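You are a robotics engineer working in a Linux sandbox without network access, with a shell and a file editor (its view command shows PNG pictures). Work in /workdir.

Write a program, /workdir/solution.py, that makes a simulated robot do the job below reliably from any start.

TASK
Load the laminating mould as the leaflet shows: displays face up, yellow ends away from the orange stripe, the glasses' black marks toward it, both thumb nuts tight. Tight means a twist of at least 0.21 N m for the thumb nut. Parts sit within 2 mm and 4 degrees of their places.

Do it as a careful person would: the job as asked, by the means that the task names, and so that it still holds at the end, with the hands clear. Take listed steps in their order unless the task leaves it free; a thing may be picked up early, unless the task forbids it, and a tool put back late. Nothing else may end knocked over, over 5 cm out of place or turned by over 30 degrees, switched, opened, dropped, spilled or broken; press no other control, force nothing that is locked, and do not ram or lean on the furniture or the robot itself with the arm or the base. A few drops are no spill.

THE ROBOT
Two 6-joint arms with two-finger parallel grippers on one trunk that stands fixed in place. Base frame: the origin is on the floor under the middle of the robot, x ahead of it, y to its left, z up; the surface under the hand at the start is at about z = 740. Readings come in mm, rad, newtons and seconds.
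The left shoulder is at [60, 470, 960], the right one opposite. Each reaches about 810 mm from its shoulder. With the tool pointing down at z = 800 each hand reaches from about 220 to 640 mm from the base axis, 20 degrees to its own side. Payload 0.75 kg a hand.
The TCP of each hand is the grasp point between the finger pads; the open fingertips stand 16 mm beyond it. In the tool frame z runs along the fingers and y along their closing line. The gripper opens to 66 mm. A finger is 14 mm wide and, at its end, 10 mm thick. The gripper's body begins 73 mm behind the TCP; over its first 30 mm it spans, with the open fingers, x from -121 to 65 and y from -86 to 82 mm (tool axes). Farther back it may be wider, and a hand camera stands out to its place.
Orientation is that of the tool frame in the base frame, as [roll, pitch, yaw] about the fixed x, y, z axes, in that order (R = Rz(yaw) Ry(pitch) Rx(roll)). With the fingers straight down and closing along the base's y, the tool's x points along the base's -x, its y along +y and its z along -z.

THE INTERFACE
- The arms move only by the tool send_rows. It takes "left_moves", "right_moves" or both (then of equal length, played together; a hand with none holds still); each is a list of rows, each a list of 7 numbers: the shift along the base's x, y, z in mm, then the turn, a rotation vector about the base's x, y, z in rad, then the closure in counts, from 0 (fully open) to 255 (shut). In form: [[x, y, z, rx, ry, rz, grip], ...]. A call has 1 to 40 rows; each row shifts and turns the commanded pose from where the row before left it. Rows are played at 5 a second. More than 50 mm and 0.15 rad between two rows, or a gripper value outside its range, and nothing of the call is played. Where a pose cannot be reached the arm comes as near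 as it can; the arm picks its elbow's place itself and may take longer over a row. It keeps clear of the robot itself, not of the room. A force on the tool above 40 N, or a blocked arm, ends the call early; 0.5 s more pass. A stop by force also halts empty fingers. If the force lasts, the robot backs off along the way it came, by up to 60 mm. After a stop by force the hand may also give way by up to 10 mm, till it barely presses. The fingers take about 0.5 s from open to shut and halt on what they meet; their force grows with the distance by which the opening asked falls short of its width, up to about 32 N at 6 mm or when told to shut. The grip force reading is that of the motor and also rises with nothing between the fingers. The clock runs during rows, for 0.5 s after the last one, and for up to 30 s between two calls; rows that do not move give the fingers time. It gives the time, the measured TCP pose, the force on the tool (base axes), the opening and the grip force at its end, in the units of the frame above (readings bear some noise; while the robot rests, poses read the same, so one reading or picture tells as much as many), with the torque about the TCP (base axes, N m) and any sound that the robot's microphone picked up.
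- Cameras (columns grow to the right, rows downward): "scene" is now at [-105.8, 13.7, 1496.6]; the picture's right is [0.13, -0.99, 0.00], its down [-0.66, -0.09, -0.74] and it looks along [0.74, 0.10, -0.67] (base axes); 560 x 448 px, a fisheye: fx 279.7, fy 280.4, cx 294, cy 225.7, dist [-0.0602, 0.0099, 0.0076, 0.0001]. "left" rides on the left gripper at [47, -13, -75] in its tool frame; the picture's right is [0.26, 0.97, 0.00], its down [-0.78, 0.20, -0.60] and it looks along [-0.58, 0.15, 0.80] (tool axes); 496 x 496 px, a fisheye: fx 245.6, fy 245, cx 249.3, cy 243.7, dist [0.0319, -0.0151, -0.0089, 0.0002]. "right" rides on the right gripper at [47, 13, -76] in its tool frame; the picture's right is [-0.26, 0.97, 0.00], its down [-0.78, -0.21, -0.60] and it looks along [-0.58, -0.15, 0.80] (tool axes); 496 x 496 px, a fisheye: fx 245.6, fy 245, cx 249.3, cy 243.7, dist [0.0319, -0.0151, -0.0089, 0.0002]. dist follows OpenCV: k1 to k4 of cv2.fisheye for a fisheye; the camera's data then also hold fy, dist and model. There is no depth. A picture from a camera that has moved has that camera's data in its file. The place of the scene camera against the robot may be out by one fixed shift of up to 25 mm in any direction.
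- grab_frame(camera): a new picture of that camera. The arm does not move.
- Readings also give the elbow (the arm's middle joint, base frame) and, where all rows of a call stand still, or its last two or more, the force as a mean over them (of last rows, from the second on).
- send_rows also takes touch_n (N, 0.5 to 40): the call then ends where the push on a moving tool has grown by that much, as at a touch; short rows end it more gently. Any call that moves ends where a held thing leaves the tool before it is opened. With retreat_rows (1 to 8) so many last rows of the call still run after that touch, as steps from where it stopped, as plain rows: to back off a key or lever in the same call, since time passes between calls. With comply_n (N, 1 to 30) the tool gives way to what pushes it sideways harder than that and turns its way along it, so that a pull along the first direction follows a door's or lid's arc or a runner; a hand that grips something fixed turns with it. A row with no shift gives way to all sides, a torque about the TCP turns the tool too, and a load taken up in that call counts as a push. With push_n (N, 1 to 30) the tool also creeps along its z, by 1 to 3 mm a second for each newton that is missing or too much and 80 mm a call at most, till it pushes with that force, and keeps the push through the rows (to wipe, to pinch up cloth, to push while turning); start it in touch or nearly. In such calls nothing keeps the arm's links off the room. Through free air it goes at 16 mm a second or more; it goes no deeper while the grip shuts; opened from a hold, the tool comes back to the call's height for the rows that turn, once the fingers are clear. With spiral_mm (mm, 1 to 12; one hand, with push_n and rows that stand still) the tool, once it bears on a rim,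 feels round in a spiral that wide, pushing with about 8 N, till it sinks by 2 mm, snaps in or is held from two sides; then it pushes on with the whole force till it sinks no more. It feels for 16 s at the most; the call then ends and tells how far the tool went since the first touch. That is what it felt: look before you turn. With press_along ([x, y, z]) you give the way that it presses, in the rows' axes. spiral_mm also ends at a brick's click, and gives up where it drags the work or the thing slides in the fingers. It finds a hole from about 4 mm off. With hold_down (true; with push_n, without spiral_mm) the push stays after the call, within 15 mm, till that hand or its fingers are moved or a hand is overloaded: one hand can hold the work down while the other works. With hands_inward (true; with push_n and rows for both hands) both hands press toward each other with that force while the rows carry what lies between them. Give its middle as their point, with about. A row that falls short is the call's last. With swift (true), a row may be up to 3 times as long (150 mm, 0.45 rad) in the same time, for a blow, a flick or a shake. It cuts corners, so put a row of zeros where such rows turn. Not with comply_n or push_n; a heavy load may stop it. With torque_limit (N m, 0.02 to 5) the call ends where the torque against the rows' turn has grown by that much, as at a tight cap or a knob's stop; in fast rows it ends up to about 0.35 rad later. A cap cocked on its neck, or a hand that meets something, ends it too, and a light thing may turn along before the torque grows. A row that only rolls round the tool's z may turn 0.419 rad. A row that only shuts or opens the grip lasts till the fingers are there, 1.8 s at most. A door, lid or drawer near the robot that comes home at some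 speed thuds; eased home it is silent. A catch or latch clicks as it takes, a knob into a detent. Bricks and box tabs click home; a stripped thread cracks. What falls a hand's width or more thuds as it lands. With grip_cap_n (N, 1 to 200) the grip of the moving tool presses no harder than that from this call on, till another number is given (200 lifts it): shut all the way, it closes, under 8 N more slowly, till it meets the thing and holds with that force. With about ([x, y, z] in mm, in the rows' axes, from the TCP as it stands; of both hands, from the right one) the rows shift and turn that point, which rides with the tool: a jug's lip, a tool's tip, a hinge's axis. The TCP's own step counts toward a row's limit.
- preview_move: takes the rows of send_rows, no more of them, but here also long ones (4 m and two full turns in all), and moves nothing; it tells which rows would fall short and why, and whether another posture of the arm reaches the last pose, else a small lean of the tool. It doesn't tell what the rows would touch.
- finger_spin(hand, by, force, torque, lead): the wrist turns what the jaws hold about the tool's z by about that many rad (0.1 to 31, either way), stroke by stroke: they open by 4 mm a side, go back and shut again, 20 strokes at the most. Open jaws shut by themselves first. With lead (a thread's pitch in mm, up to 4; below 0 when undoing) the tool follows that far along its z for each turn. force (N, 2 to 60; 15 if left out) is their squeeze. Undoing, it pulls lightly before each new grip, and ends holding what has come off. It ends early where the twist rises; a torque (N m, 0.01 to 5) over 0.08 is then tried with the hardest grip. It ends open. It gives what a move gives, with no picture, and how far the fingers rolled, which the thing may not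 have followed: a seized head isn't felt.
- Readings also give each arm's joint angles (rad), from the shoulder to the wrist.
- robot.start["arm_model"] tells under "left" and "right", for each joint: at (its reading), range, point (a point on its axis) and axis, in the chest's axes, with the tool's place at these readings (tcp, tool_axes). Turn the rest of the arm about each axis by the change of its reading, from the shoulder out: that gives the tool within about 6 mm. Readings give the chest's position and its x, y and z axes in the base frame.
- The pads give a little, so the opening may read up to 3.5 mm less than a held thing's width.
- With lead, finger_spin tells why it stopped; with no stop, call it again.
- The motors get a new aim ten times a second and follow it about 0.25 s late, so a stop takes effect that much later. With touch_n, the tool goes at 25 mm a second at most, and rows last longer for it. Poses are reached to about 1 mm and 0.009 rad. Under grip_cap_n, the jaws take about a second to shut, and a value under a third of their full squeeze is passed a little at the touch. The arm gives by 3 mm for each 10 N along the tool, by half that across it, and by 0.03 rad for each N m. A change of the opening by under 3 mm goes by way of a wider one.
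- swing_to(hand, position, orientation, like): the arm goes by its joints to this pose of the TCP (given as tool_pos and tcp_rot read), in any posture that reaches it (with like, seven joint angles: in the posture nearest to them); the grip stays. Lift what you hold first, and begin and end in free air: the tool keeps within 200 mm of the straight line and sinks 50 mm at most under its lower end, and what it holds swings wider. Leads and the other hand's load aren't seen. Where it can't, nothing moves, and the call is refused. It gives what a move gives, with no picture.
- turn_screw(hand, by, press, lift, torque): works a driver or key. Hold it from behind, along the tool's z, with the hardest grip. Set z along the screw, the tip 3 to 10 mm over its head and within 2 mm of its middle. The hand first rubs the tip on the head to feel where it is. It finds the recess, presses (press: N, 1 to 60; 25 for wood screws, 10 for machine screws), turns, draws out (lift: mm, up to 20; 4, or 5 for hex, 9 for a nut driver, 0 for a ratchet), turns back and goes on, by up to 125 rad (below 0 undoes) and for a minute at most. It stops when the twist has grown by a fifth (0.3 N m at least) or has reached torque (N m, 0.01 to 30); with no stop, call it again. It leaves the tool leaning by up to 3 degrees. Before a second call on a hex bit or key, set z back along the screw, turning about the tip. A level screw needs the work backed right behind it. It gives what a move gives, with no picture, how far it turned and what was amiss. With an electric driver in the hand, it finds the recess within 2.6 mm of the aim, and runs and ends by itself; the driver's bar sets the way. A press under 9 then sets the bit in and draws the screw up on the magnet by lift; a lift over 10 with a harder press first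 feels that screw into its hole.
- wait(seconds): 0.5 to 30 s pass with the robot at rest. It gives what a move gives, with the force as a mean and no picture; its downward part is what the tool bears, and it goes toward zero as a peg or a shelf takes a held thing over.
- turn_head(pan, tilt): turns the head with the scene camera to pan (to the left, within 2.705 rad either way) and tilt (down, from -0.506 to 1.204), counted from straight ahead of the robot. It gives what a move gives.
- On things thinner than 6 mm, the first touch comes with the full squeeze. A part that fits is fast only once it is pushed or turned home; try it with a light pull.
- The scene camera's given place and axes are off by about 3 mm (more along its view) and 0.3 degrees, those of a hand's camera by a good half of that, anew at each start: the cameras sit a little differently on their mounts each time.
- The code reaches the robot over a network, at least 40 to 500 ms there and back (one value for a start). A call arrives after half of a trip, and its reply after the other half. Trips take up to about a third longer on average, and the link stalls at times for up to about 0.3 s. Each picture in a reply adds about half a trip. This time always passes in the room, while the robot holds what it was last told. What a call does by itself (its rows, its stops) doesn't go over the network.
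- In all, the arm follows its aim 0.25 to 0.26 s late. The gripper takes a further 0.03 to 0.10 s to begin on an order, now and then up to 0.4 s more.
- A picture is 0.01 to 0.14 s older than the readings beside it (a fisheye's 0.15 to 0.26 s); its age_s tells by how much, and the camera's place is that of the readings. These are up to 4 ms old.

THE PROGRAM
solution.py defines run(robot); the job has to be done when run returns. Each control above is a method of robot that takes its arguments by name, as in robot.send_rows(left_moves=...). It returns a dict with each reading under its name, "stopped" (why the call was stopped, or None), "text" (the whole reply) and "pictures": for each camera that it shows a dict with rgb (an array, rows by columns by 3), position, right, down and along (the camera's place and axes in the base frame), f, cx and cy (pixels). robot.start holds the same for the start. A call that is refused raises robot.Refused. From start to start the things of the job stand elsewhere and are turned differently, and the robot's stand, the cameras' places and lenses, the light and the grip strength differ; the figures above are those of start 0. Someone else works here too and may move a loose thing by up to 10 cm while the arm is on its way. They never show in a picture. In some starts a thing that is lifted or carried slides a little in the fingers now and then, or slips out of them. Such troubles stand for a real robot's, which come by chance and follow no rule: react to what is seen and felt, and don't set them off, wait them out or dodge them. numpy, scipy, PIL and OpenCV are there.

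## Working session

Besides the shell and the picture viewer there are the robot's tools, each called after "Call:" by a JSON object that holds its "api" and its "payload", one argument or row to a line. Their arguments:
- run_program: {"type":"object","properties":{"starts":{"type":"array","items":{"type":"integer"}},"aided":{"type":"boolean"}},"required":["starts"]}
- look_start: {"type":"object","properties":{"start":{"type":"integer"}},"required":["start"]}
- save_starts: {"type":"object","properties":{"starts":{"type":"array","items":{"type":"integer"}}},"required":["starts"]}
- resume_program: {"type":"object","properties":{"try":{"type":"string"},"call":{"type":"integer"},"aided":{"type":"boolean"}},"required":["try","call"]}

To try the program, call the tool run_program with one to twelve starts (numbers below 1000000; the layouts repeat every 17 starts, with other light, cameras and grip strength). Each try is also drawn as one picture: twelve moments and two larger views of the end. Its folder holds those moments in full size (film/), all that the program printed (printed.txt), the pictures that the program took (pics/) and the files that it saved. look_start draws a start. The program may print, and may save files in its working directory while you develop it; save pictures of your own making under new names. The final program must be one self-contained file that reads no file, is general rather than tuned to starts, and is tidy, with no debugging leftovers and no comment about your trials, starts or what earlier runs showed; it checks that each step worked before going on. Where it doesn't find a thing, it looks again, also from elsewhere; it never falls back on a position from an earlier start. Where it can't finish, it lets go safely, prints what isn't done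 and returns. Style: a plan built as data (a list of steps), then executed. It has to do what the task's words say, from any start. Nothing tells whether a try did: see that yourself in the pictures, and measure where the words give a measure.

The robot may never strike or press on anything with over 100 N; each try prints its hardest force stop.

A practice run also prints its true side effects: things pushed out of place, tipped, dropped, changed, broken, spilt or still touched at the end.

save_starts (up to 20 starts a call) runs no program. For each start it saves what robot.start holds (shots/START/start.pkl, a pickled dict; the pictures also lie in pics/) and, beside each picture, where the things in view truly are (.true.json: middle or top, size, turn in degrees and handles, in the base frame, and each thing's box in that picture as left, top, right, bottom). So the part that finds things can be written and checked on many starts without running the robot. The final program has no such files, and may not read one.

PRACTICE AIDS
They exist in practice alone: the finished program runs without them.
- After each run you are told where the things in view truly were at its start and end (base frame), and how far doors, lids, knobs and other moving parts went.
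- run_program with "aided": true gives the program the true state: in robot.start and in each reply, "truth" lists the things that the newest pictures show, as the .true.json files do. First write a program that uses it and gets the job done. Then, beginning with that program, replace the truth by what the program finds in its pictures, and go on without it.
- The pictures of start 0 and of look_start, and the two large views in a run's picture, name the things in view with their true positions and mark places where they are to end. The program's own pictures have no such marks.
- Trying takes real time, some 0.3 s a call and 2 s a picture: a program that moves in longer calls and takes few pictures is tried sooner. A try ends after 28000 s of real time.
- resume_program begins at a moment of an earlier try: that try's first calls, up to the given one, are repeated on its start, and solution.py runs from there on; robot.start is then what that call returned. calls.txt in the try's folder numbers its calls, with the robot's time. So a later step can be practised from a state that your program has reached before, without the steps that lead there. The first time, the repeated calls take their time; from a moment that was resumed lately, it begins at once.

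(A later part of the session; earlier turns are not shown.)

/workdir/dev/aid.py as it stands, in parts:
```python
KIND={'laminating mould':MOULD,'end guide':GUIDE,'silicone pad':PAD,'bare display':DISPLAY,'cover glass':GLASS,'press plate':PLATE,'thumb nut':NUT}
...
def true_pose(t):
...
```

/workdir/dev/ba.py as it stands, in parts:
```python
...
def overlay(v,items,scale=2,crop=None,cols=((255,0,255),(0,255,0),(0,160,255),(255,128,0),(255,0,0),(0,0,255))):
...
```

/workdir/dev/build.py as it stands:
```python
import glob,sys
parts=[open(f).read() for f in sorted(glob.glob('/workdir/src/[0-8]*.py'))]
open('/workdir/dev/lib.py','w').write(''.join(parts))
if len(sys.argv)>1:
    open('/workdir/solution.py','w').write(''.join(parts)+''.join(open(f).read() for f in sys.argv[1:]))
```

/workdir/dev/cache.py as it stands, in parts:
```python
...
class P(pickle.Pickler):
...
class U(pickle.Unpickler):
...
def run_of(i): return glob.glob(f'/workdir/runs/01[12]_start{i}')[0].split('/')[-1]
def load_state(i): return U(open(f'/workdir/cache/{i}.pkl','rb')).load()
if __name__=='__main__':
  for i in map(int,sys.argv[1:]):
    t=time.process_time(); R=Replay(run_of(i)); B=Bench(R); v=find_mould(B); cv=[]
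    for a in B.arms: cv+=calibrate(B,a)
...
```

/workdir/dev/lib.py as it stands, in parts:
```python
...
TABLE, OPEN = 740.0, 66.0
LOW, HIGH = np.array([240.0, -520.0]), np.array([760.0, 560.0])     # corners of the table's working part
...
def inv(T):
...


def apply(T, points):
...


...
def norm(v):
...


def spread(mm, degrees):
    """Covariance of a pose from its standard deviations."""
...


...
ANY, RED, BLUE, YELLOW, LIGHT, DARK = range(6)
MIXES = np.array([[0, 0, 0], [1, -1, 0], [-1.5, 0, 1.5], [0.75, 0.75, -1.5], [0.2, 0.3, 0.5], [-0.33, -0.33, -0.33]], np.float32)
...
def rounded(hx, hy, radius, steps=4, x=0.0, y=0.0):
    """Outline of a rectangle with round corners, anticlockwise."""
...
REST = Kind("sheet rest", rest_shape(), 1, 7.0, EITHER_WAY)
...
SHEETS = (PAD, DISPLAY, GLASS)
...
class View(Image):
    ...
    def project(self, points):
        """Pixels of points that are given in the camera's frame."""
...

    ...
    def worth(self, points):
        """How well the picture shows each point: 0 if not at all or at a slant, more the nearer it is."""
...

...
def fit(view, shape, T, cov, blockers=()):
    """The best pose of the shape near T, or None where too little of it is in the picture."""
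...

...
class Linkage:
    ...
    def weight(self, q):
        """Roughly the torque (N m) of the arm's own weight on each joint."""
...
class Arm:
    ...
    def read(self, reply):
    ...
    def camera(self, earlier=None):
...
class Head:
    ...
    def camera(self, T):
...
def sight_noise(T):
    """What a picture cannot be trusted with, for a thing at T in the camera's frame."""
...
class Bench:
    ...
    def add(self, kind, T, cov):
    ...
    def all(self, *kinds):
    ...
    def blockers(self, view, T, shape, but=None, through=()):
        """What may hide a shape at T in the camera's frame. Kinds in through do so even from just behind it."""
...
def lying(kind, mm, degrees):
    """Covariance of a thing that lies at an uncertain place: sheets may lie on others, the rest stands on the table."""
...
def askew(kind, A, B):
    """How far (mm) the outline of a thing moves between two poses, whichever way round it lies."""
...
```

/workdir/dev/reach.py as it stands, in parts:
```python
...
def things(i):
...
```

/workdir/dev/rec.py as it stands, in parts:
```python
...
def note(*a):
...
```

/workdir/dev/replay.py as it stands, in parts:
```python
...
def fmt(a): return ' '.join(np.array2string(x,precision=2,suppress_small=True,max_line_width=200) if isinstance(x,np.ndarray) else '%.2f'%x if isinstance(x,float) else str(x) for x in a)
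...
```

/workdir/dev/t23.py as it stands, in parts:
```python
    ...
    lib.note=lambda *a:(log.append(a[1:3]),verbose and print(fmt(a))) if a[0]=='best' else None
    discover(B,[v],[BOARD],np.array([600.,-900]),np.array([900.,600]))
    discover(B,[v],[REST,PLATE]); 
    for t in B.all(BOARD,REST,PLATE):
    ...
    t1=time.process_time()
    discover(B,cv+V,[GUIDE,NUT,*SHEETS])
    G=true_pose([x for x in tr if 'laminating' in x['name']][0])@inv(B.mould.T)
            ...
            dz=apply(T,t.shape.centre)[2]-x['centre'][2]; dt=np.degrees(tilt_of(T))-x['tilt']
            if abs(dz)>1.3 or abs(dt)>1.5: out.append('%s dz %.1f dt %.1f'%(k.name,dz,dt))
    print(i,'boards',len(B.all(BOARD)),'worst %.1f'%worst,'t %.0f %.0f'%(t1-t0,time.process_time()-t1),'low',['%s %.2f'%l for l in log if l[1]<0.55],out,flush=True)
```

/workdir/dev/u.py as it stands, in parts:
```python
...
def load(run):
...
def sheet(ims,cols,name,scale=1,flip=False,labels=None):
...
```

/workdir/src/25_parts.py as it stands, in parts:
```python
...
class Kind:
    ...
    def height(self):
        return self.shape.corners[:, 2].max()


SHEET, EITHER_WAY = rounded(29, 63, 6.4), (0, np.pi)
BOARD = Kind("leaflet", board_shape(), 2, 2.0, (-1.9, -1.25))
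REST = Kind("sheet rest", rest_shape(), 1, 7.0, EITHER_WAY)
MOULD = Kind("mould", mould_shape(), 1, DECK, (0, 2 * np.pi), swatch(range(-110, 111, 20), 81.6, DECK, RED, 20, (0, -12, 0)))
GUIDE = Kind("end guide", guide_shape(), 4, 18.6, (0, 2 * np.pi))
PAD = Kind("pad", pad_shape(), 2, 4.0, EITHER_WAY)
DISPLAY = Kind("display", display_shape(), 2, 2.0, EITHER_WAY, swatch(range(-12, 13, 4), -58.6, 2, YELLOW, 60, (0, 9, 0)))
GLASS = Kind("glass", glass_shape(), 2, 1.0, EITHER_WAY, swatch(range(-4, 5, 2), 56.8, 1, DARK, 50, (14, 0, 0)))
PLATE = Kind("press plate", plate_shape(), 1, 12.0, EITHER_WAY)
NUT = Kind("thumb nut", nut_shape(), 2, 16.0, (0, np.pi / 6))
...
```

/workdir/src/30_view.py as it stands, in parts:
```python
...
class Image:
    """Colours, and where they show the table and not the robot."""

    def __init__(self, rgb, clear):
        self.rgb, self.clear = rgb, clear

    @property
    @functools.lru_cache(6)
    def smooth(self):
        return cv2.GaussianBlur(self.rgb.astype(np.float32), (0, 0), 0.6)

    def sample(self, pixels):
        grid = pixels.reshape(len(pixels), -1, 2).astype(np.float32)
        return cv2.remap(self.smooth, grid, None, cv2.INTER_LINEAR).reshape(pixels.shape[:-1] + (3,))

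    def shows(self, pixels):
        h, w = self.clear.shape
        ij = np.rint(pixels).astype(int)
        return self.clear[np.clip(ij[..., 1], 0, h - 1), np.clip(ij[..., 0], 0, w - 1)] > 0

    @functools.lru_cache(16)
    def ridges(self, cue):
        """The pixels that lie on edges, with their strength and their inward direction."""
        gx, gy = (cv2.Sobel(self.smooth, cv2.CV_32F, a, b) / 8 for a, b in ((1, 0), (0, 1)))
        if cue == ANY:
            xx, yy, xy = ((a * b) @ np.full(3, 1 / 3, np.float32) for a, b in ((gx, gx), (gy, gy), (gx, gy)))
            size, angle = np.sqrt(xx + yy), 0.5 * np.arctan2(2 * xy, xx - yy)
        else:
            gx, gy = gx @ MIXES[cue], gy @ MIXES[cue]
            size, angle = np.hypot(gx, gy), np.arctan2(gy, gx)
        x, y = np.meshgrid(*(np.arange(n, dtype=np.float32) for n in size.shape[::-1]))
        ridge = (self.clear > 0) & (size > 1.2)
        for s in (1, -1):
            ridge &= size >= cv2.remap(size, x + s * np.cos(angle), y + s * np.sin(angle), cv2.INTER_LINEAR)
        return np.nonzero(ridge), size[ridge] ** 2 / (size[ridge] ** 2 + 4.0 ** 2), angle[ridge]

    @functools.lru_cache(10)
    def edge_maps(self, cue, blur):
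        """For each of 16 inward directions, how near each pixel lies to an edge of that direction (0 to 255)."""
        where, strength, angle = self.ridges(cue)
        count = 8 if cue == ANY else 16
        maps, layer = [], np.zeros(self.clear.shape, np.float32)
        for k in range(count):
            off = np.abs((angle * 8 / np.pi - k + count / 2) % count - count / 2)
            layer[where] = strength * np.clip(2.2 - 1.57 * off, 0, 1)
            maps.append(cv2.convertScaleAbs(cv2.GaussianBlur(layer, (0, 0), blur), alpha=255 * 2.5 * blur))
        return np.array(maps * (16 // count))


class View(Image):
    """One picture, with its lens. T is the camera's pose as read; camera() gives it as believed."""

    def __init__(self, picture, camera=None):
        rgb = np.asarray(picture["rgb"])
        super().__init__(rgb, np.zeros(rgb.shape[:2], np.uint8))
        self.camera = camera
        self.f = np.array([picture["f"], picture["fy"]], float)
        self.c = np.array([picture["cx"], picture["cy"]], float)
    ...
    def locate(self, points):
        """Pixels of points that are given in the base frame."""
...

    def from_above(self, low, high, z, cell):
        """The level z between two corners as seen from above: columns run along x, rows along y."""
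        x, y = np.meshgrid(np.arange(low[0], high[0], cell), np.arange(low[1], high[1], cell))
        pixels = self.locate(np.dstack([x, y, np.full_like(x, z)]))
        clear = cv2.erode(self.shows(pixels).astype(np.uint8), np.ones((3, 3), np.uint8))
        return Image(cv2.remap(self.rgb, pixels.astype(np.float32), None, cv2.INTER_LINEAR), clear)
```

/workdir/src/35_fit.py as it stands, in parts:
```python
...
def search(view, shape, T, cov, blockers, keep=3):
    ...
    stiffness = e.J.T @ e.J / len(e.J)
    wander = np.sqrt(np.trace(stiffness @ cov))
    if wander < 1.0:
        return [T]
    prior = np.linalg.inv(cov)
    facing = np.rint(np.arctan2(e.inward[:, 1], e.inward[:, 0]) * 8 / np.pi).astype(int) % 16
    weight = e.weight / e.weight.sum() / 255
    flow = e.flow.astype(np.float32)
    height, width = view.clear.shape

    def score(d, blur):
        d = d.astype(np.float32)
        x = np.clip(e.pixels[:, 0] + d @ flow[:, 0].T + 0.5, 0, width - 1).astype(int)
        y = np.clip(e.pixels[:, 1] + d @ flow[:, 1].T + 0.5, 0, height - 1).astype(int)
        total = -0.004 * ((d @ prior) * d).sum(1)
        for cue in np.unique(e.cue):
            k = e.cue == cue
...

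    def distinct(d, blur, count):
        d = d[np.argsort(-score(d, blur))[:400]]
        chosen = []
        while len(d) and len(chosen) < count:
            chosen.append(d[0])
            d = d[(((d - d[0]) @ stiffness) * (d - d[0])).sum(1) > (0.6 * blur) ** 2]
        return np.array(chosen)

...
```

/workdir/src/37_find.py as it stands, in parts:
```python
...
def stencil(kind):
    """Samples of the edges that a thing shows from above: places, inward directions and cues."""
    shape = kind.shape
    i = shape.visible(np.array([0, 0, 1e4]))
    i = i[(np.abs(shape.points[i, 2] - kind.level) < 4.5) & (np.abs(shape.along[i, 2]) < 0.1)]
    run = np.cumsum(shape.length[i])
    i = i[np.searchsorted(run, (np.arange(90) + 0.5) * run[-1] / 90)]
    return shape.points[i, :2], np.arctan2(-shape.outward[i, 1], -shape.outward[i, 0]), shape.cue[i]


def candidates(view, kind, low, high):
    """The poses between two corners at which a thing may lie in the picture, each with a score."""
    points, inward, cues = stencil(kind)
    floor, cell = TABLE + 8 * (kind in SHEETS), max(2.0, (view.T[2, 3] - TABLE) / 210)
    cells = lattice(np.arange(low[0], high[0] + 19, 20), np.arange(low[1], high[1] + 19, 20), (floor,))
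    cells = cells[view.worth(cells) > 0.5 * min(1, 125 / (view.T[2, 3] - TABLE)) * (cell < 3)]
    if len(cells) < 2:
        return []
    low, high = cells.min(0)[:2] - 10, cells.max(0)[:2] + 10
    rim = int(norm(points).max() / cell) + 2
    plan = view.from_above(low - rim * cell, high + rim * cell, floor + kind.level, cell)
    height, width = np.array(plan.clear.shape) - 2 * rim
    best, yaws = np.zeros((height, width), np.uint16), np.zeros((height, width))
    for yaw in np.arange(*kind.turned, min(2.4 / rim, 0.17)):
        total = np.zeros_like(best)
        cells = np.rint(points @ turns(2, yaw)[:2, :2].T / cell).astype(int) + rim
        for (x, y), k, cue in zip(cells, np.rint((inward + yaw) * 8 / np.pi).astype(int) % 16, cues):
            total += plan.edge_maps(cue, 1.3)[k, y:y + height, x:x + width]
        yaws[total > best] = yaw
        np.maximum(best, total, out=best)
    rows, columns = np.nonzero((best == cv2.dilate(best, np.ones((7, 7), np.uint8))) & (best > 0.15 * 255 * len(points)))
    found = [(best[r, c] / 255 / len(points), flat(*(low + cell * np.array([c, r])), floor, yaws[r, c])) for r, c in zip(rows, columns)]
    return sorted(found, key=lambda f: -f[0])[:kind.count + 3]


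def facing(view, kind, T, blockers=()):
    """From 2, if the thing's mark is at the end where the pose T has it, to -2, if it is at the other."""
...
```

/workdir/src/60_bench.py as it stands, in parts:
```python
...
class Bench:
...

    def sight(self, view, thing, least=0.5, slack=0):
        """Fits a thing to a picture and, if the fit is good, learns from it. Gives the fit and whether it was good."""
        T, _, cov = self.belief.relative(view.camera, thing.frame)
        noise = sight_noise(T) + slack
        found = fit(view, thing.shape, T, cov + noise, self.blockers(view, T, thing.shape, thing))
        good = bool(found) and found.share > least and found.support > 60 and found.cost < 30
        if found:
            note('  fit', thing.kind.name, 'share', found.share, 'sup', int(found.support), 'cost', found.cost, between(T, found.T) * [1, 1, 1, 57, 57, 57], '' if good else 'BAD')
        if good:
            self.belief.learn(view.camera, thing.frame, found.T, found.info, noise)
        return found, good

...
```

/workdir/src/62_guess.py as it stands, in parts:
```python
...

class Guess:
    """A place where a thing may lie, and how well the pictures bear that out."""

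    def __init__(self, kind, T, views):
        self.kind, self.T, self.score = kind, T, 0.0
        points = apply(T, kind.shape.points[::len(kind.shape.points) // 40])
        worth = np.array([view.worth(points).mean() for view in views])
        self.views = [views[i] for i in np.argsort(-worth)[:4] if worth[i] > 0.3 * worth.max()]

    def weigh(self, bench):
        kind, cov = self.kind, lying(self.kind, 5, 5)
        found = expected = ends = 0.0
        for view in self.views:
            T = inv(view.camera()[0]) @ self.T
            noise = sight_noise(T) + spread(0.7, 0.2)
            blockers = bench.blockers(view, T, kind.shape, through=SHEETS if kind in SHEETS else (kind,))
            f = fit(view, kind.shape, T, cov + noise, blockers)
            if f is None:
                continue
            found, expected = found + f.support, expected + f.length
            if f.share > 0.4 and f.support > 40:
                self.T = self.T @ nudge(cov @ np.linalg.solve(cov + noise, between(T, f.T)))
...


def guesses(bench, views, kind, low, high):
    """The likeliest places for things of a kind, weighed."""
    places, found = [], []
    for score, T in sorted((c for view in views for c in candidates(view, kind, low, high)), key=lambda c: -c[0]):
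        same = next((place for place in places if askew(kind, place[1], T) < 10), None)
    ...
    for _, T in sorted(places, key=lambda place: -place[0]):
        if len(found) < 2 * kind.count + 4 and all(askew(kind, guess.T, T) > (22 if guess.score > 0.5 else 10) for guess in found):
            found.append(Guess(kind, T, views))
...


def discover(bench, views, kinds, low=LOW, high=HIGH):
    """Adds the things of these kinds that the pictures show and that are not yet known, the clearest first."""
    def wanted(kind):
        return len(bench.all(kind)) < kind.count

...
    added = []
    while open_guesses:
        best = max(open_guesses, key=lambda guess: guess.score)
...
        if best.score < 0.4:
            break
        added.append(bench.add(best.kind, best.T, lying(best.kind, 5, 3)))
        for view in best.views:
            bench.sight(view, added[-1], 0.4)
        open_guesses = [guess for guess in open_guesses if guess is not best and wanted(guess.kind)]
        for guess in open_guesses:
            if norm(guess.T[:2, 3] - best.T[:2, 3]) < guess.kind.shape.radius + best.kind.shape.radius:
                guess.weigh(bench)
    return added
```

```bash
cd /workdir && python - <<'E'
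p='/workdir/src/30_view.py'; s=open(p).read()
a=s.index("    @functools.lru_cache(16)\n    def ridges"); b=s.index("class View(")
s=s[:a]+'''    def ridges(self, cue):
        """The pixels that lie on edges, with their strength and their inward direction."""
        if cue not in self.known_ridges:
            gx, gy = (cv2.Sobel(self.smooth, cv2.CV_32F, a, b) / 8 for a, b in ((1, 0), (0, 1)))
            if cue == ANY:
                xx, yy, xy = ((a * b) @ np.full(3, 1 / 3, np.float32) for a, b in ((gx, gx), (gy, gy), (gx, gy)))
                size, angle = np.sqrt(xx + yy), 0.5 * np.arctan2(2 * xy, xx - yy)
            else:
                gx, gy = gx @ MIXES[cue], gy @ MIXES[cue]
                size, angle = np.hypot(gx, gy), np.arctan2(gy, gx)
            x, y = np.meshgrid(*(np.arange(n, dtype=np.float32) for n in size.shape[::-1]))
            ridge = (self.clear > 0) & (size > 1.2)
            for s in (1, -1):
                ridge &= size >= cv2.remap(size, x + s * np.cos(angle), y + s * np.sin(angle), cv2.INTER_LINEAR)
            self.known_ridges[cue] = np.c_[x[ridge], y[ridge]], size[ridge] ** 2 / (size[ridge] ** 2 + 4.0 ** 2), angle[ridge]
        return self.known_ridges[cue]

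    def edge_maps(self, cue, corner, size, cell=1):
        """For each of 16 inward directions, how near each cell of a window lies to an edge of that direction (0 to 255)."""
        pixels, strength, angle = self.ridges(cue)
        cells = np.rint((pixels - corner) / cell).astype(int)
        inside = ((cells >= 0) & (cells < size)).all(1)
        (x, y), strength, angle = cells[inside].T, strength[inside], angle[inside] * 8 / np.pi
        count = 8 if cue == ANY else 16
        layers = np.zeros((count, size[1], size[0]), np.float32)
        for k in np.rint(angle) + np.array([[-1], [0], [1]]):
            np.add.at(layers, (k.astype(int) % count, y, x), np.float32(strength * np.clip(2.2 - 1.57 * np.abs(angle - k), 0, 1)))
        maps = [cv2.convertScaleAbs(cv2.GaussianBlur(layer, (7, 7), 1.3), alpha=830 / cell) for layer in layers]
        return np.array(maps * (16 // count))


'''+s[b:]
s=s.replace("self.rgb, self.clear = rgb, clear","self.rgb, self.clear, self.known_ridges = rgb, clear, {}").replace("@functools.lru_cache(6)","@functools.lru_cache(24)")
s=s.replace('''    def from_above(self, low, high, z, cell):
        """The level z between two corners as seen from above: columns run along x, rows along y."""
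        x, y = np.meshgrid(np.arange(low[0], high[0], cell), np.arange(low[1], high[1], cell))
        pixels = self.locate(np.dstack([x, y, np.full_like(x, z)]))
        clear = cv2.erode(self.shows(pixels).astype(np.uint8), np.ones((3, 3), np.uint8))
''','''    def from_above(self, low, high, z, cell, without=()):
        """The level z between two corners as seen from above, less some things: columns run along x, rows along y."""
        x, y = np.meshgrid(np.arange(low[0], high[0], cell), np.arange(low[1], high[1], cell))
        pixels = self.locate(np.dstack([x, y, np.full_like(x, z)]))
        clear, eye = self.shows(pixels).astype(np.uint8), self.camera()[0][:3, 3]
        for thing in without:
            sights = apply(thing.T, thing.shape.corners) - eye
            shadow = (eye + sights * (z - eye[2]) / np.minimum(sights[:, 2:], -20))[:, :2]
            cv2.fillConvexPoly(clear, cv2.convexHull(np.rint((shadow - low) / cell).astype(np.int32)), 0)
        clear = cv2.erode(clear, np.ones((3, 3), np.uint8))
''')
open(p,'w').write(s)
p='/workdir/src/35_fit.py'; s=open(p).read()
a=s.index("    height, width = view.clear.shape"); b=s.index("    def distinct")
s=s[:a]+'''    corner = np.maximum(e.pixels.min(0) - 3 * wander - 6, -1).round()
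    span = np.minimum(e.pixels.max(0) + 3 * wander + 6, view.clear.shape[::-1]) - corner

    @functools.cache
    def maps(cue, cell):
        return view.edge_maps(cue, corner, (span / cell).astype(int) + 2, cell)

    def score(d, blur):
        d, cell = d.astype(np.float32), round(blur / 1.3)
        x, y = (np.clip((e.pixels[:, k] - corner[k] + d @ flow[:, k].T) / cell + 0.5, 0, span[k] / cell + 1).astype(int) for k in (0, 1))
        total = -0.004 * ((d @ prior) * d).sum(1)
        for cue in np.unique(e.cue):
            k = e.cue == cue
            total += maps(cue, cell)[facing[k], y[:, k], x[:, k]] @ weight[k]
        return total

'''+s[b:]
open(p,'w').write(s)
p='/workdir/src/37_find.py'; s=open(p).read()
s=s.replace("def candidates(view, kind, low, high):","def candidates(view, kind, low, high, known):").replace("floor + kind.level, cell)\n","floor + kind.level, cell, known)\n    maps = {cue: plan.edge_maps(cue, 0, plan.clear.shape[::-1]) for cue in set(cues)}\n").replace("plan.edge_maps(cue, 1.3)[k,","maps[cue][k,")
open(p,'w').write(s)
p='/workdir/src/62_guess.py'; s=open(p).read()
s=s.replace('''    places, found = [], []
''','''    places, found, known = [], [], bench.all(*rivals(kind))
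''').replace("candidates(view, kind, low, high))","candidates(view, kind, low, high, known))").replace("through=SHEETS if kind in SHEETS else (kind,))","through=rivals(kind))")
s=s.replace('''class Guess:''','''def rivals(kind):
    """The kinds whose edges may be taken for those of this one."""
    return SHEETS if kind in SHEETS else (kind,)


class Guess:''')
s=s.replace('''    return added
''','''    return added + discover(bench, views, kinds, low, high) if added else []
''')
open(p,'w').write(s)
p='/workdir/dev/cache.py'; s=open(p).read()
s=s.replace("def load_state(i): return U(open(f'/workdir/cache/{i}.pkl','rb')).load()","""def load_state(i):
    S=U(open(f'/workdir/cache/{i}.pkl','rb')).load()
    for v in [S[1]]+S[2]+S[3]: v.known_ridges={}
    return S""")
open(p,'w').write(s)
E
sed -i 's/discover(B,cv+V,/discover(B,V,/' dev/t23.py
python dev/build.py; cd dev; export OMP_NUM_THREADS=1 OPENBLAS_NUM_THREADS=1; (python t23.py 0 1 2 3 4 5 6 7 & python t23.py 8 9 10 11 12 13 15 16; wait)
```

```text
0 boards 2 worst 2.0 t 2 22 low ['sheet rest 0.42'] ['pad dz -2.0 dt -0.5']
8 boards 2 worst 2.4 t 2 22 low ['sheet rest 0.46'] ['pad dz -0.2 dt 1.9', 'display dz -1.6 dt 0.7', 'glass dz 1.4 dt 0.3']
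1 boards 2 worst 5.2 t 2 20 low ['sheet rest 0.45', 'display 0.50'] ['pad dz -1.5 dt -1.4', 'MISS display [661.0, 383.0, 741.0] 253', 'display dz -1.6 dt 0.4']
9 boards 2 worst 3.9 t 2 21 low ['sheet rest 0.43', 'display 0.46'] ['pad dz -1.9 dt -0.3', 'MISS display [571.0, -7.0, 752.0] 105']
10 boards 2 worst 5.2 t 2 17 low ['sheet rest 0.43'] ['pad dz -2.0 dt 0.7', 'pad dz -3.1 dt 0.1', 'display dz -2.2 dt 1.2', 'display dz -3.6 dt 0.3', 'FLIP glass', 'glass dz -1.9 dt 0.1']
2 boards 2 worst 2.0 t 3 20 low ['sheet rest 0.39', 'sheet rest 0.39', 'end guide 0.42', 'end guide 0.41'] ['MISS end guide [422.0, -205.0, 751.0] 223', 'MISS end guide [392.0, -288.0, 751.0] 160', 'pad dz -3.6 dt 1.6', 'pad dz -3.3 dt 1.7', 'display dz -2.3 dt 0.6', 'MISS sheet rest [563.0, 150.0, 745.0] None']
11 boards 2 worst 6.7 t 2 16 low ['sheet rest 0.41', 'display 0.51', 'end guide 0.44'] ['MISS end guide [301.0, -269.0, 751.0] 173', 'pad dz 0.4 dt 1.6', 'FLIP display', 'display dz -2.2 dt 4.5', 'MISS display [515.0, 151.0, 752.0] 225']
3 boards 2 worst 7.0 t 2 17 low ['sheet rest 0.43', 'glass 0.47'] ['pad dz -1.5 dt 2.0', 'pad dz -1.2 dt 1.7', 'display dz -2.5 dt 1.0', 'display dz -2.4 dt 0.8', 'MISS glass [563.0, 108.0, 752.0] 125']
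12 boards 2 worst 2.9 t 2 18 low ['sheet rest 0.36', 'sheet rest 0.36'] ['MISS sheet rest [575.0, 149.0, 745.0] None']
4 boards 2 worst 6.7 t 2 18 low ['sheet rest 0.39', 'sheet rest 0.37'] ['pad dz -0.5 dt 1.8', 'pad dz -0.4 dt 1.6', 'display dz 0.3 dt 1.9', 'MISS sheet rest [555.0, 173.0, 745.0] None']
13 boards 2 worst 4.0 t 2 20 low ['sheet rest 0.40', 'sheet rest 0.40', 'display 0.50'] ['display dz -1.7 dt 2.8', 'glass dz 1.3 dt 0.4', 'MISS sheet rest [508.0, 204.0, 745.0] None']
5 boards 2 worst 4.8 t 2 20 low ['sheet rest 0.40'] ['pad dz -0.9 dt -1.5', 'pad dz -1.5 dt 1.6', 'FLIP glass']
15 boards 2 worst 4.5 t 2 16 low ['sheet rest 0.38', 'sheet rest 0.38', 'end guide 0.41'] ['MISS end guide [533.0, -280.0, 751.0] 169', 'glass dz 1.4 dt 0.3', 'MISS sheet rest [585.0, 176.0, 745.0] None']
6 boards 2 worst 6.0 t 2 16 low ['sheet rest 0.44', 'end guide 0.52', 'end guide 0.45'] ['MISS end guide [415.0, -302.0, 751.0] 167', 'pad dz -2.1 dt -0.2', 'display dz -3.2 dt 2.7']
16 boards 2 worst 1.7 t 2 18 low ['sheet rest 0.39', 'sheet rest 0.38', 'end guide 0.55'] ['pad dz -0.5 dt 1.9', 'display dz -1.8 dt 2.1', 'glass dz 1.8 dt -0.7', 'glass dz 1.8 dt 0.2', 'MISS sheet rest [576.0, 156.0, 745.0] None']
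7 boards 2 worst 6.6 t 2 18 low ['sheet rest 0.43', 'end guide 0.52', 'end guide 0.47'] ['MISS end guide [293.0, -204.0, 751.0] 238', 'MISS end guide [474.0, -275.0, 751.0] 199', 'pad dz 1.1 dt 1.6', 'display dz 0.0 dt 1.5', 'glass dz 2.7 dt 0.1', 'glass dz 1.4 dt 0.1']
```

```bash
cd /workdir/dev && cat > t24.py <<'E'
from cache import *; from u import sheet; from ba import overlay
exec(open('aid.py').read().split('def P(')[0]); KIND['sheet rest']=REST
ims=[];lab=[]
for spec in sys.argv[1:]:
    i,x0,y0=map(int,spec.split(','))
    B,v,cv,V,tr=load_state(i)
    G=true_pose([x for x in tr if 'laminating' in x['name']][0])@inv(B.mould.T)
    x=min((x for x in tr if x['name'] in KIND),key=lambda x:norm(np.array(x['centre'][:2])-[x0,y0])); k=KIND[x['name']]; W=inv(G)@true_pose(x)
    g=Guess(k,W,V); out=[]
    for w in g.views:
        c=candidates(w,k,LOW,HIGH,[]); r=[(j,round(s,2)) for j,(s,T) in enumerate(c) if askew(k,T,W)<15]
        T=inv(w.camera()[0])@W; f=fit(w,k.shape,T,lying(k,4,4)+sight_noise(T),B.blockers(w,T,k.shape))
        out.append('%s top%.2f %s'%(r,c[0][0],f and '%.2f/%d'%(f.share,f.length)))
        if f:
            u=w.project(apply(f.T,k.shape.centre)).astype(int); s=3 if k not in SHEETS else 2; h=120//s
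            im=np.pad(overlay(w,[(k.shape,f.T)],s),((120,120),(120,120),(0,0))); ims.append(im[u[1]*s:u[1]*s+240,u[0]*s:u[0]*s+240]); lab.append(i)
    print(spec,*out,sep=' | ')
sheet(ims,8,'a',labels=lab)
E
python t24.py 2,422,-205 2,392,-288 11,301,-269 15,533,-280 7,293,-204 7,474,-275
```

```text
2,422,-205 | [(4, np.float64(0.57))] top0.66 0.60/591 | [(4, np.float64(0.58))] top0.70 0.71/542 | [] top0.71 0.62/435 | [] top0.59 0.66/511
2,392,-288 | [(2, np.float64(0.66))] top0.71 0.67/548 | [] top0.66 0.78/471 | [] top0.67 0.68/311
11,301,-269 | [(1, np.float64(0.57))] top0.68 0.69/608 | [(2, np.float64(0.53))] top0.66 0.65/667 | [] top0.65 0.58/521 | [] top0.70 0.63/240
15,533,-280 | [] top0.62 0.64/716 | [] top0.61 0.70/595 | [] top0.68 0.70/345 | [] top0.63 0.66/217
7,293,-204 | [(2, np.float64(0.57))] top0.59 0.62/569 | [] top0.66 0.57/539 | [(0, np.float64(0.61))] top0.61 0.65/529 | [] top0.60 0.50/305
7,474,-275 | [(5, np.float64(0.55))] top0.66 0.61/553 | [(6, np.float64(0.56))] top0.60 0.62/543 | [] top0.61 0.65/463 | [] top0.67 0.52/428
```

View /workdir/pics/a.png

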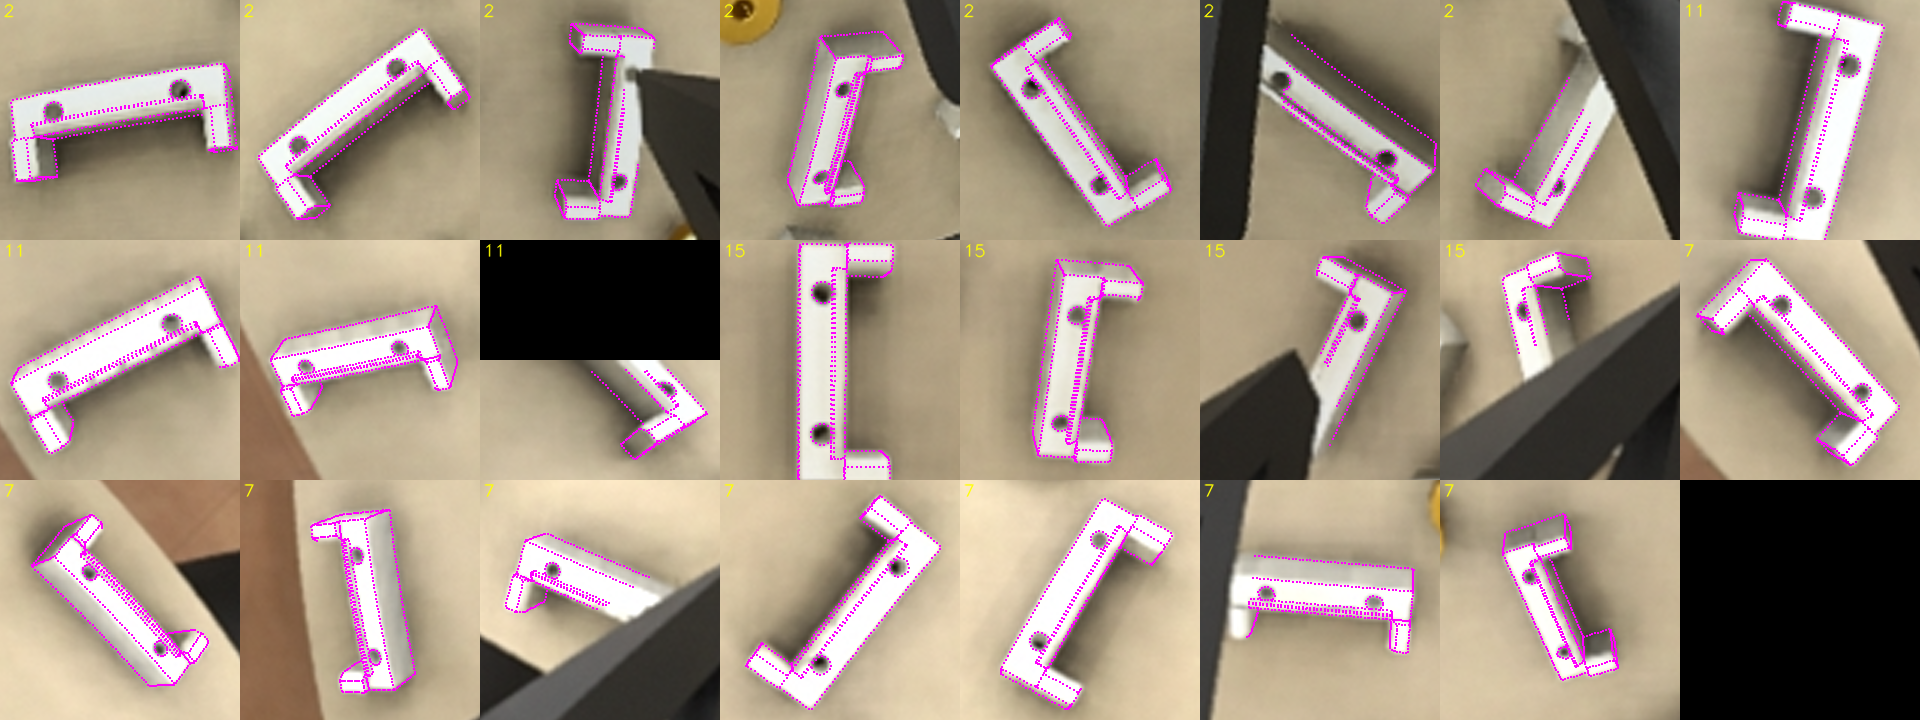

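```bash
cd /workdir && python - <<'E'
p='/workdir/src/37_find.py'; s=open(p).read()
s=s.replace("(np.abs(shape.along[i, 2]) < 0.1)]\n","(np.abs(shape.along[i, 2]) < 0.1)]\n    i = i if kind.big else i[shape.cue[i] != ANY]\n")
s=s.replace('''    floor, cell = TABLE + 8 * (kind in SHEETS), max(2.0, (view.T[2, 3] - TABLE) / 210)
''','''    floor, cell = TABLE + 8 * (kind in SHEETS), 3.5 if kind.big else 1.5 if kind.shape.radius < 50 else 2.0
''').replace('''view.worth(cells) > 0.5 * min(1, 125 / (view.T[2, 3] - TABLE)) * (cell < 3)]
    if len(cells) < 2:''','''view.worth(cells) > (0 if kind.big else 0.35)]
    if len(cells) < 2 or kind.big != (view.T[2, 3] > TABLE + 550):''')
s=s.replace('''each with a score."""''','''each with a score.
    Big things are sought in the head's pictures, small ones in those of the hands."""''')
open(p,'w').write(s)
p='/workdir/src/25_parts.py'; s=open(p).read()
s=s.replace('''[:, 2].max()


SHEET,''','''[:, 2].max()

    @property
    def big(self):
        return self.shape.radius > 100


SHEET,''')
open(p,'w').write(s)
p='/workdir/src/62_guess.py'; s=open(p).read()
a=s.index("def discover(")
s=s[:a]+'''def discover(bench, views, kinds, low=LOW, high=HIGH):
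    """Adds the things of these kinds that the pictures show and that are not yet known, the clearest first."""
    def wanted(kind):
        return len(bench.all(kind)) < kind.count

    open_guesses = [guess for kind in kinds if wanted(kind) for guess in guesses(bench, views, kind, low, high)]
    added = []
    while open_guesses:
        best = max(open_guesses, key=lambda guess: guess.score)
        note('best', best.kind.name, best.score, best.T[:3, 3], np.array([g.score for g in open_guesses if g.kind is best.kind]))
        if best.score < (0.56 if added else 0.45):
            break
        added.append(bench.add(best.kind, best.T, lying(best.kind, 5, 3)))
        for view in best.views:
            bench.sight(view, added[-1], 0.4)
        open_guesses = [guess for guess in open_guesses if guess is not best and wanted(guess.kind)]
        for guess in open_guesses:
            if norm(guess.T[:2, 3] - best.T[:2, 3]) < guess.kind.shape.radius + best.kind.shape.radius:
                guess.weigh(bench)
    return added + discover(bench, views, kinds, low, high) if added else []
'''
s=s.replace("known = [], [], bench.all(*rivals(kind))","known = [], [], [thing for thing in bench.things if thing.kind is not REST]")
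open(p,'w').write(s)
p='/workdir/src/60_bench.py'; s=open(p).read()
s=s.replace('''    def sight(self, view, thing, least=0.5, slack=0):''','''    def sight(self, view, thing, least=0.5):''').replace("noise = sight_noise(T) + slack","noise = sight_noise(T) + spread(3, 1) * (thing.kind is BOARD)")
open(p,'w').write(s)
p='/workdir/dev/t23.py'; s=open(p).read()
a=s.index("    discover(B,[v],[REST"); b=s.index("    G=true")
s=s[:a]+'''    discover(B,[v]+V,[PLATE]); t1=time.process_time()
    discover(B,V,SHEETS); discover(B,[v]+V,[REST,GUIDE,NUT])
'''+s[b:]
s=s.replace("discover(B,[v],[BOARD]","discover(B,[v]+V,[BOARD]").replace("if abs(dz)>1.3 or abs(dt)>1.5","if 'z' in sys.argv and (abs(dz)>1.3 or abs(dt)>1.5)").replace("l[1]<0.55","l[1]<0.6")
open(p,'w').write(s)
E
python dev/build.py; cd dev; export OMP_NUM_THREADS=1 OPENBLAS_NUM_THREADS=1; (python t23.py 0 1 2 3 4 5 6 7 & python t23.py 8 9 10 11 12 13 15 16; wait)
```

```text
0 boards 2 worst 3.8 t 2 20 low ['sheet rest 0.58'] []
8 boards 2 worst 2.4 t 2 21 low [] []
9 boards 2 worst 4.6 t 2 22 low ['display 0.47', 'display 0.46', 'thumb nut 0.57'] ['MISS display [571.0, -7.0, 752.0] 105']
1 boards 2 worst 3.4 t 2 25 low ['display 0.46', 'end guide 0.60', 'end guide 0.56', 'end guide 0.56'] []
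2 boards 2 worst 2.2 t 2 19 low [] ['MISS display [615.0, 4.0, 752.0] 8']
10 boards 2 worst 3.8 t 2 25 low [] ['FLIP glass']
3 boards 2 worst 7.2 t 2 23 low ['glass 0.47', 'glass 0.50', 'sheet rest 0.59'] ['MISS glass [563.0, 108.0, 752.0] 125']
11 boards 2 worst 4.8 t 2 24 low ['display 0.45'] ['FLIP display']
4 boards 2 worst 5.9 t 2 22 low ['sheet rest 0.57'] []
12 boards 2 worst 2.6 t 3 21 low [] []
5 boards 2 worst 4.8 t 2 18 low [] ['FLIP glass']
13 boards 2 worst 4.2 t 2 24 low ['display 0.46', 'display 0.58', 'end guide 0.58', 'end guide 0.58', 'end guide 0.55', 'end guide 0.55'] []
15 boards 2 worst 4.7 t 2 17 low ['end guide 0.58'] []
6 boards 2 worst 5.3 t 2 36 low ['sheet rest 0.58', 'end guide 0.56', 'end guide 0.57', 'end guide 0.56', 'end guide 0.56', 'end guide 0.55', 'end guide 0.56', 'end guide 0.53', 'end guide 0.53'] []
7 boards 2 worst 6.0 t 2 16 low ['display 0.59', 'end guide 0.59', 'end guide 0.58'] []
16 boards 2 worst 4.4 t 2 25 low ['end guide 0.57', 'end guide 0.55', 'end guide 0.56', 'end guide 0.55', 'end guide 0.55'] []
```

```bash
cd /workdir/dev && python t24.py 9,571,-7 3,563,108 11,515,151 1,661,383 10,637,261 5,627,-115 | sed 's/np.float64//g'
```

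```text
9,571,-7 | [(4, (0.38))] top0.64 0.75/405 | [(4, (0.38))] top0.69 0.72/318 | [] top0.44 0.58/193 | [] top0.62 0.44/188
3,563,108 | [(3, (0.32))] top0.71 0.39/423 | [(0, (0.31))] top0.31 0.42/404 | [] top0.54 0.30/363 | [] top0.72 0.43/332
11,515,151 | [] top0.68 0.79/338 | [(2, (0.45))] top0.55 0.92/334 | [] top0.49 0.86/303 | [(1, (0.52))] top0.54 0.88/281
1,661,383 | [(3, (0.42))] top0.53 0.74/352 | [] top0.53 0.73/331 | [(0, (0.46))] top0.46 0.74/288 | [] top0.60 0.75/287
10,637,261 | [(2, (0.33))] top0.37 0.47/747 | [(3, (0.32))] top0.32 0.46/455 | [(3, (0.32))] top0.37 0.48/468 | [(3, (0.33))] top0.36 0.49/468
5,627,-115 | [(0, (0.53))] top0.53 0.69/611 | [(0, (0.54))] top0.54 0.72/415 | [(0, (0.37))] top0.37 0.69/351 | [(0, (0.6))] top0.60 0.68/353
```

View /workdir/pics/a.png

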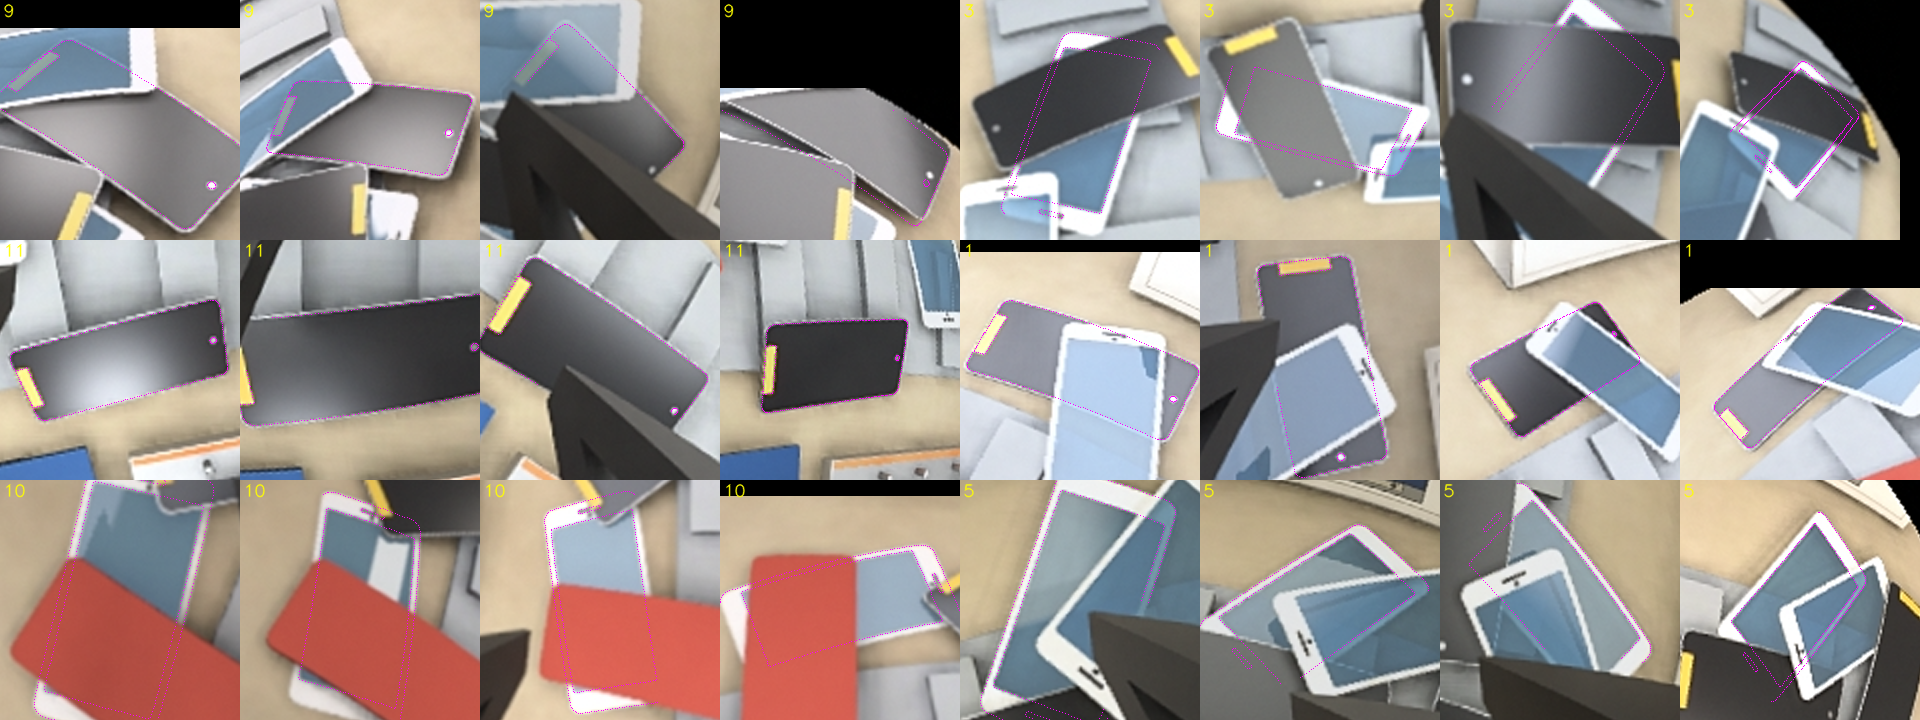

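```bash
cd /workdir && python - <<'E'
p='/workdir/src/25_parts.py'; s=open(p).read()
s=s.replace("2, 2.0, EITHER_WAY, swatch","2, 2.0, ANY_WAY, swatch").replace("(0, 2 * np.pi)","ANY_WAY").replace("SHEET, EITHER_WAY = rounded(29, 63, 6.4), (0, np.pi)","SHEET, ANY_WAY, EITHER_WAY = rounded(29, 63, 6.4), (0, 2 * np.pi), (0, np.pi)")
open(p,'w').write(s)
E
python dev/build.py; cd dev; cat > t25.py <<'E'
from cache import *; from u import sheet; from ba import overlay
exec(open('aid.py').read().split('def P(')[0]); KIND['sheet rest']=REST
for spec in sys.argv[1:]:
    i,x0,y0=map(int,spec.split(','))
    B,v,cv,V,tr=load_state(i)
    G=true_pose([x for x in tr if 'laminating' in x['name']][0])@inv(B.mould.T)
    x=min((x for x in tr if x['name'] in KIND),key=lambda x:norm(np.array(x['centre'][:2])-[x0,y0])); k=KIND[x['name']]; W=inv(G)@true_pose(x)
    discover(B,[v]+V,[BOARD],np.array([600.,-900]),np.array([900.,600])); discover(B,[v]+V,[PLATE]); discover(B,V,SHEETS)
    w=min(B.all(k),key=lambda t:-min(askew(k,t.T,inv(G)@true_pose(x)) for x in tr if KIND.get(x['name']) is k)); print('wrong',w.T[:3,3].round(),'true',W[:3,3].round()); B.things.remove(w)
    for g in guesses(B,V,k,LOW,HIGH): print(fmt([g.score,g.T[:3,3],askew(k,g.T,W)]))
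    g=Guess(k,W,V); g.weigh(B); print('truth',g.score,askew(k,g.T,W))
    for w in g.views: print([(round(float(s),2),int(askew(k,T,W))) for s,T in candidates(w,k,LOW,HIGH,B.things)])
E
python t25.py 9,571,-7 & python t25.py 3,563,108 > o; wait; cat o
```

```text
wrong [493. -44. 751.] true [564.  -2. 751.]
0.37 [517.3  147.46 738.14] 334.88
0.42 [516.26 238.93 737.17] 281.89
0.38 [518.72 333.61 747.83] 377.25
0.45 [516.57 148.15 739.3 ] 333.86
0.22 [362. 506. 748.] 718.55
0.24 [684. 538. 748.] 698.95
0.34 [649.8  505.59 749.65] 686.47
0.18 [396. 540. 748.] 713.12
truth 0.7848548584043905 1.0874963890190832
[(0.33, 210), (0.31, 322), (0.26, 569), (0.26, 560), (0.26, 555)]
[(0.32, 218), (0.27, 248), (0.26, 423), (0.26, 118), (0.26, 273)]
[(0.47, 201), (0.29, 166), (0.29, 289), (0.28, 251), (0.27, 349)]
[(0.29, 251), (0.26, 108), (0.26, 134), (0.25, 255), (0.25, 449)]
wrong [ 437. -501.  766.] true [563. 106. 751.]
0.45 [ 435.12 -500.56  753.23] 686.85
0.45 [ 435.14 -500.67  753.19] 686.97
0.45 [ 435.4  -500.27  753.67] 686.95
0.41 [ 421.59 -500.29  752.87] 676.80
0.24 [ 584. -484.  748.] 621.31
0.32 [557.67  -6.76 750.44] 188.28
0.36 [ 403.18 -501.24  750.9 ] 701.85
0.45 [ 435.13 -500.38  753.3 ] 686.80
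truth 0.7995343110366454 1.4401400166972012
[(0.24, 1), (0.24, 122), (0.22, 68), (0.22, 141), (0.22, 59)]
[(0.24, 320), (0.24, 348), (0.22, 229), (0.22, 214), (0.22, 1)]
[(0.23, 176), (0.22, 195), (0.2, 197), (0.2, 181), (0.18, 130)]
[(0.23, 2), (0.21, 155), (0.2, 138), (0.2, 207), (0.19, 179)]
```

```bash
cd /workdir && python - <<'E'
p='/workdir/src/30_view.py'; s=open(p).read()
a=s.index("    def from_above(")
s=s[:a]+'''    def from_above(self, low, high, z, cell):
        """The level z between two corners as seen from above: columns run along x, rows along y."""
        x, y = np.meshgrid(np.arange(low[0], high[0], cell), np.arange(low[1], high[1], cell))
        pixels = self.locate(np.dstack([x, y, np.full_like(x, z)]))
        clear = cv2.erode(self.shows(pixels).astype(np.uint8), np.ones((3, 3), np.uint8))
        return Image(cv2.remap(self.rgb, pixels.astype(np.float32), None, cv2.INTER_LINEAR), clear)

    def shadows(self, things, low, size, z, cell):
        """Where things appear in such a view from above."""
        mask, eye = np.zeros(size, np.uint8), self.camera()[0][:3, 3]
        for thing in things:
            sights = apply(thing.T, thing.shape.corners) - eye
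            shadow = (eye + sights * (z - eye[2]) / np.minimum(sights[:, 2:], -20))[:, :2]
            cv2.fillConvexPoly(mask, cv2.convexHull(np.rint((shadow - low) / cell).astype(np.int32)), 1)
        return cv2.dilate(mask, np.ones((3, 3), np.uint8)) > 0
'''
open(p,'w').write(s)
p='/workdir/src/37_find.py'; s=open(p).read()
s=s.replace('''floor + kind.level, cell, known)
    maps = {cue: plan.edge_maps(cue, 0, plan.clear.shape[::-1]) for cue in set(cues)}
''','''floor + kind.level, cell)
    window = low - rim * cell, plan.clear.shape, floor + kind.level, cell
    plan.clear[view.shadows(known, *window)] = 0
    under = view.shadows([thing for thing in known if thing.kind in SHEETS and kind in SHEETS], *window) * np.uint8(70)
    maps = {cue: np.maximum(plan.edge_maps(cue, 0, under.shape[::-1]), under) for cue in set(cues)}
''')
open(p,'w').write(s)
p='/workdir/src/62_guess.py'; s=open(p).read()
s=s.replace("(0.56 if added else 0.45)","(0.57 if added or best.kind in SHEETS else 0.48)").replace("2 * kind.count + 4","2 * kind.count + 4 + 4 * bool(bench.all(*rivals(kind)))")
open(p,'w').write(s)
E
python dev/build.py; cd dev; export OMP_NUM_THREADS=1 OPENBLAS_NUM_THREADS=1; (python t23.py 0 1 2 3 4 5 6 7 & python t23.py 8 9 10 11 12 13 15 16; wait)
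```

```text
8 boards 2 worst 2.5 t 2 21 low [] []
0 boards 2 worst 3.3 t 2 21 low ['sheet rest 0.58'] []
1 boards 2 worst 3.4 t 2 21 low ['end guide 0.60', 'end guide 0.56', 'end guide 0.55'] []
9 boards 2 worst 2.1 t 2 22 low ['display 0.43', 'thumb nut 0.57'] ['MISS display [571.0, -7.0, 752.0] 58']
2 boards 2 worst 2.0 t 2 20 low [] []
10 boards 2 worst 3.8 t 3 27 low [] ['FLIP glass']
3 boards 2 worst 7.2 t 2 22 low ['glass 0.47'] ['FLIP glass']
11 boards 2 worst 5.0 t 2 22 low [] []
4 boards 2 worst 5.9 t 2 22 low ['sheet rest 0.57', 'sheet rest 0.57'] []
12 boards 2 worst 2.6 t 3 19 low [] []
5 boards 2 worst 5.1 t 2 19 low [] ['FLIP glass']
13 boards 2 worst 4.4 t 2 30 low ['display 0.45', 'end guide 0.58', 'end guide 0.58', 'end guide 0.55', 'end guide 0.55'] []
15 boards 2 worst 4.8 t 2 20 low ['end guide 0.58'] []
6 boards 2 worst 5.3 t 2 43 low ['sheet rest 0.58', 'end guide 0.56', 'end guide 0.60', 'end guide 0.57', 'end guide 0.57', 'end guide 0.56', 'end guide 0.56', 'end guide 0.53', 'end guide 0.53'] []
7 boards 2 worst 5.6 t 2 21 low ['end guide 0.59', 'end guide 0.58'] []
16 boards 2 worst 4.2 t 2 40 low ['end guide 0.57', 'end guide 0.57', 'end guide 0.55', 'end guide 0.55', 'end guide 0.55', 'end guide 0.55'] []
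```

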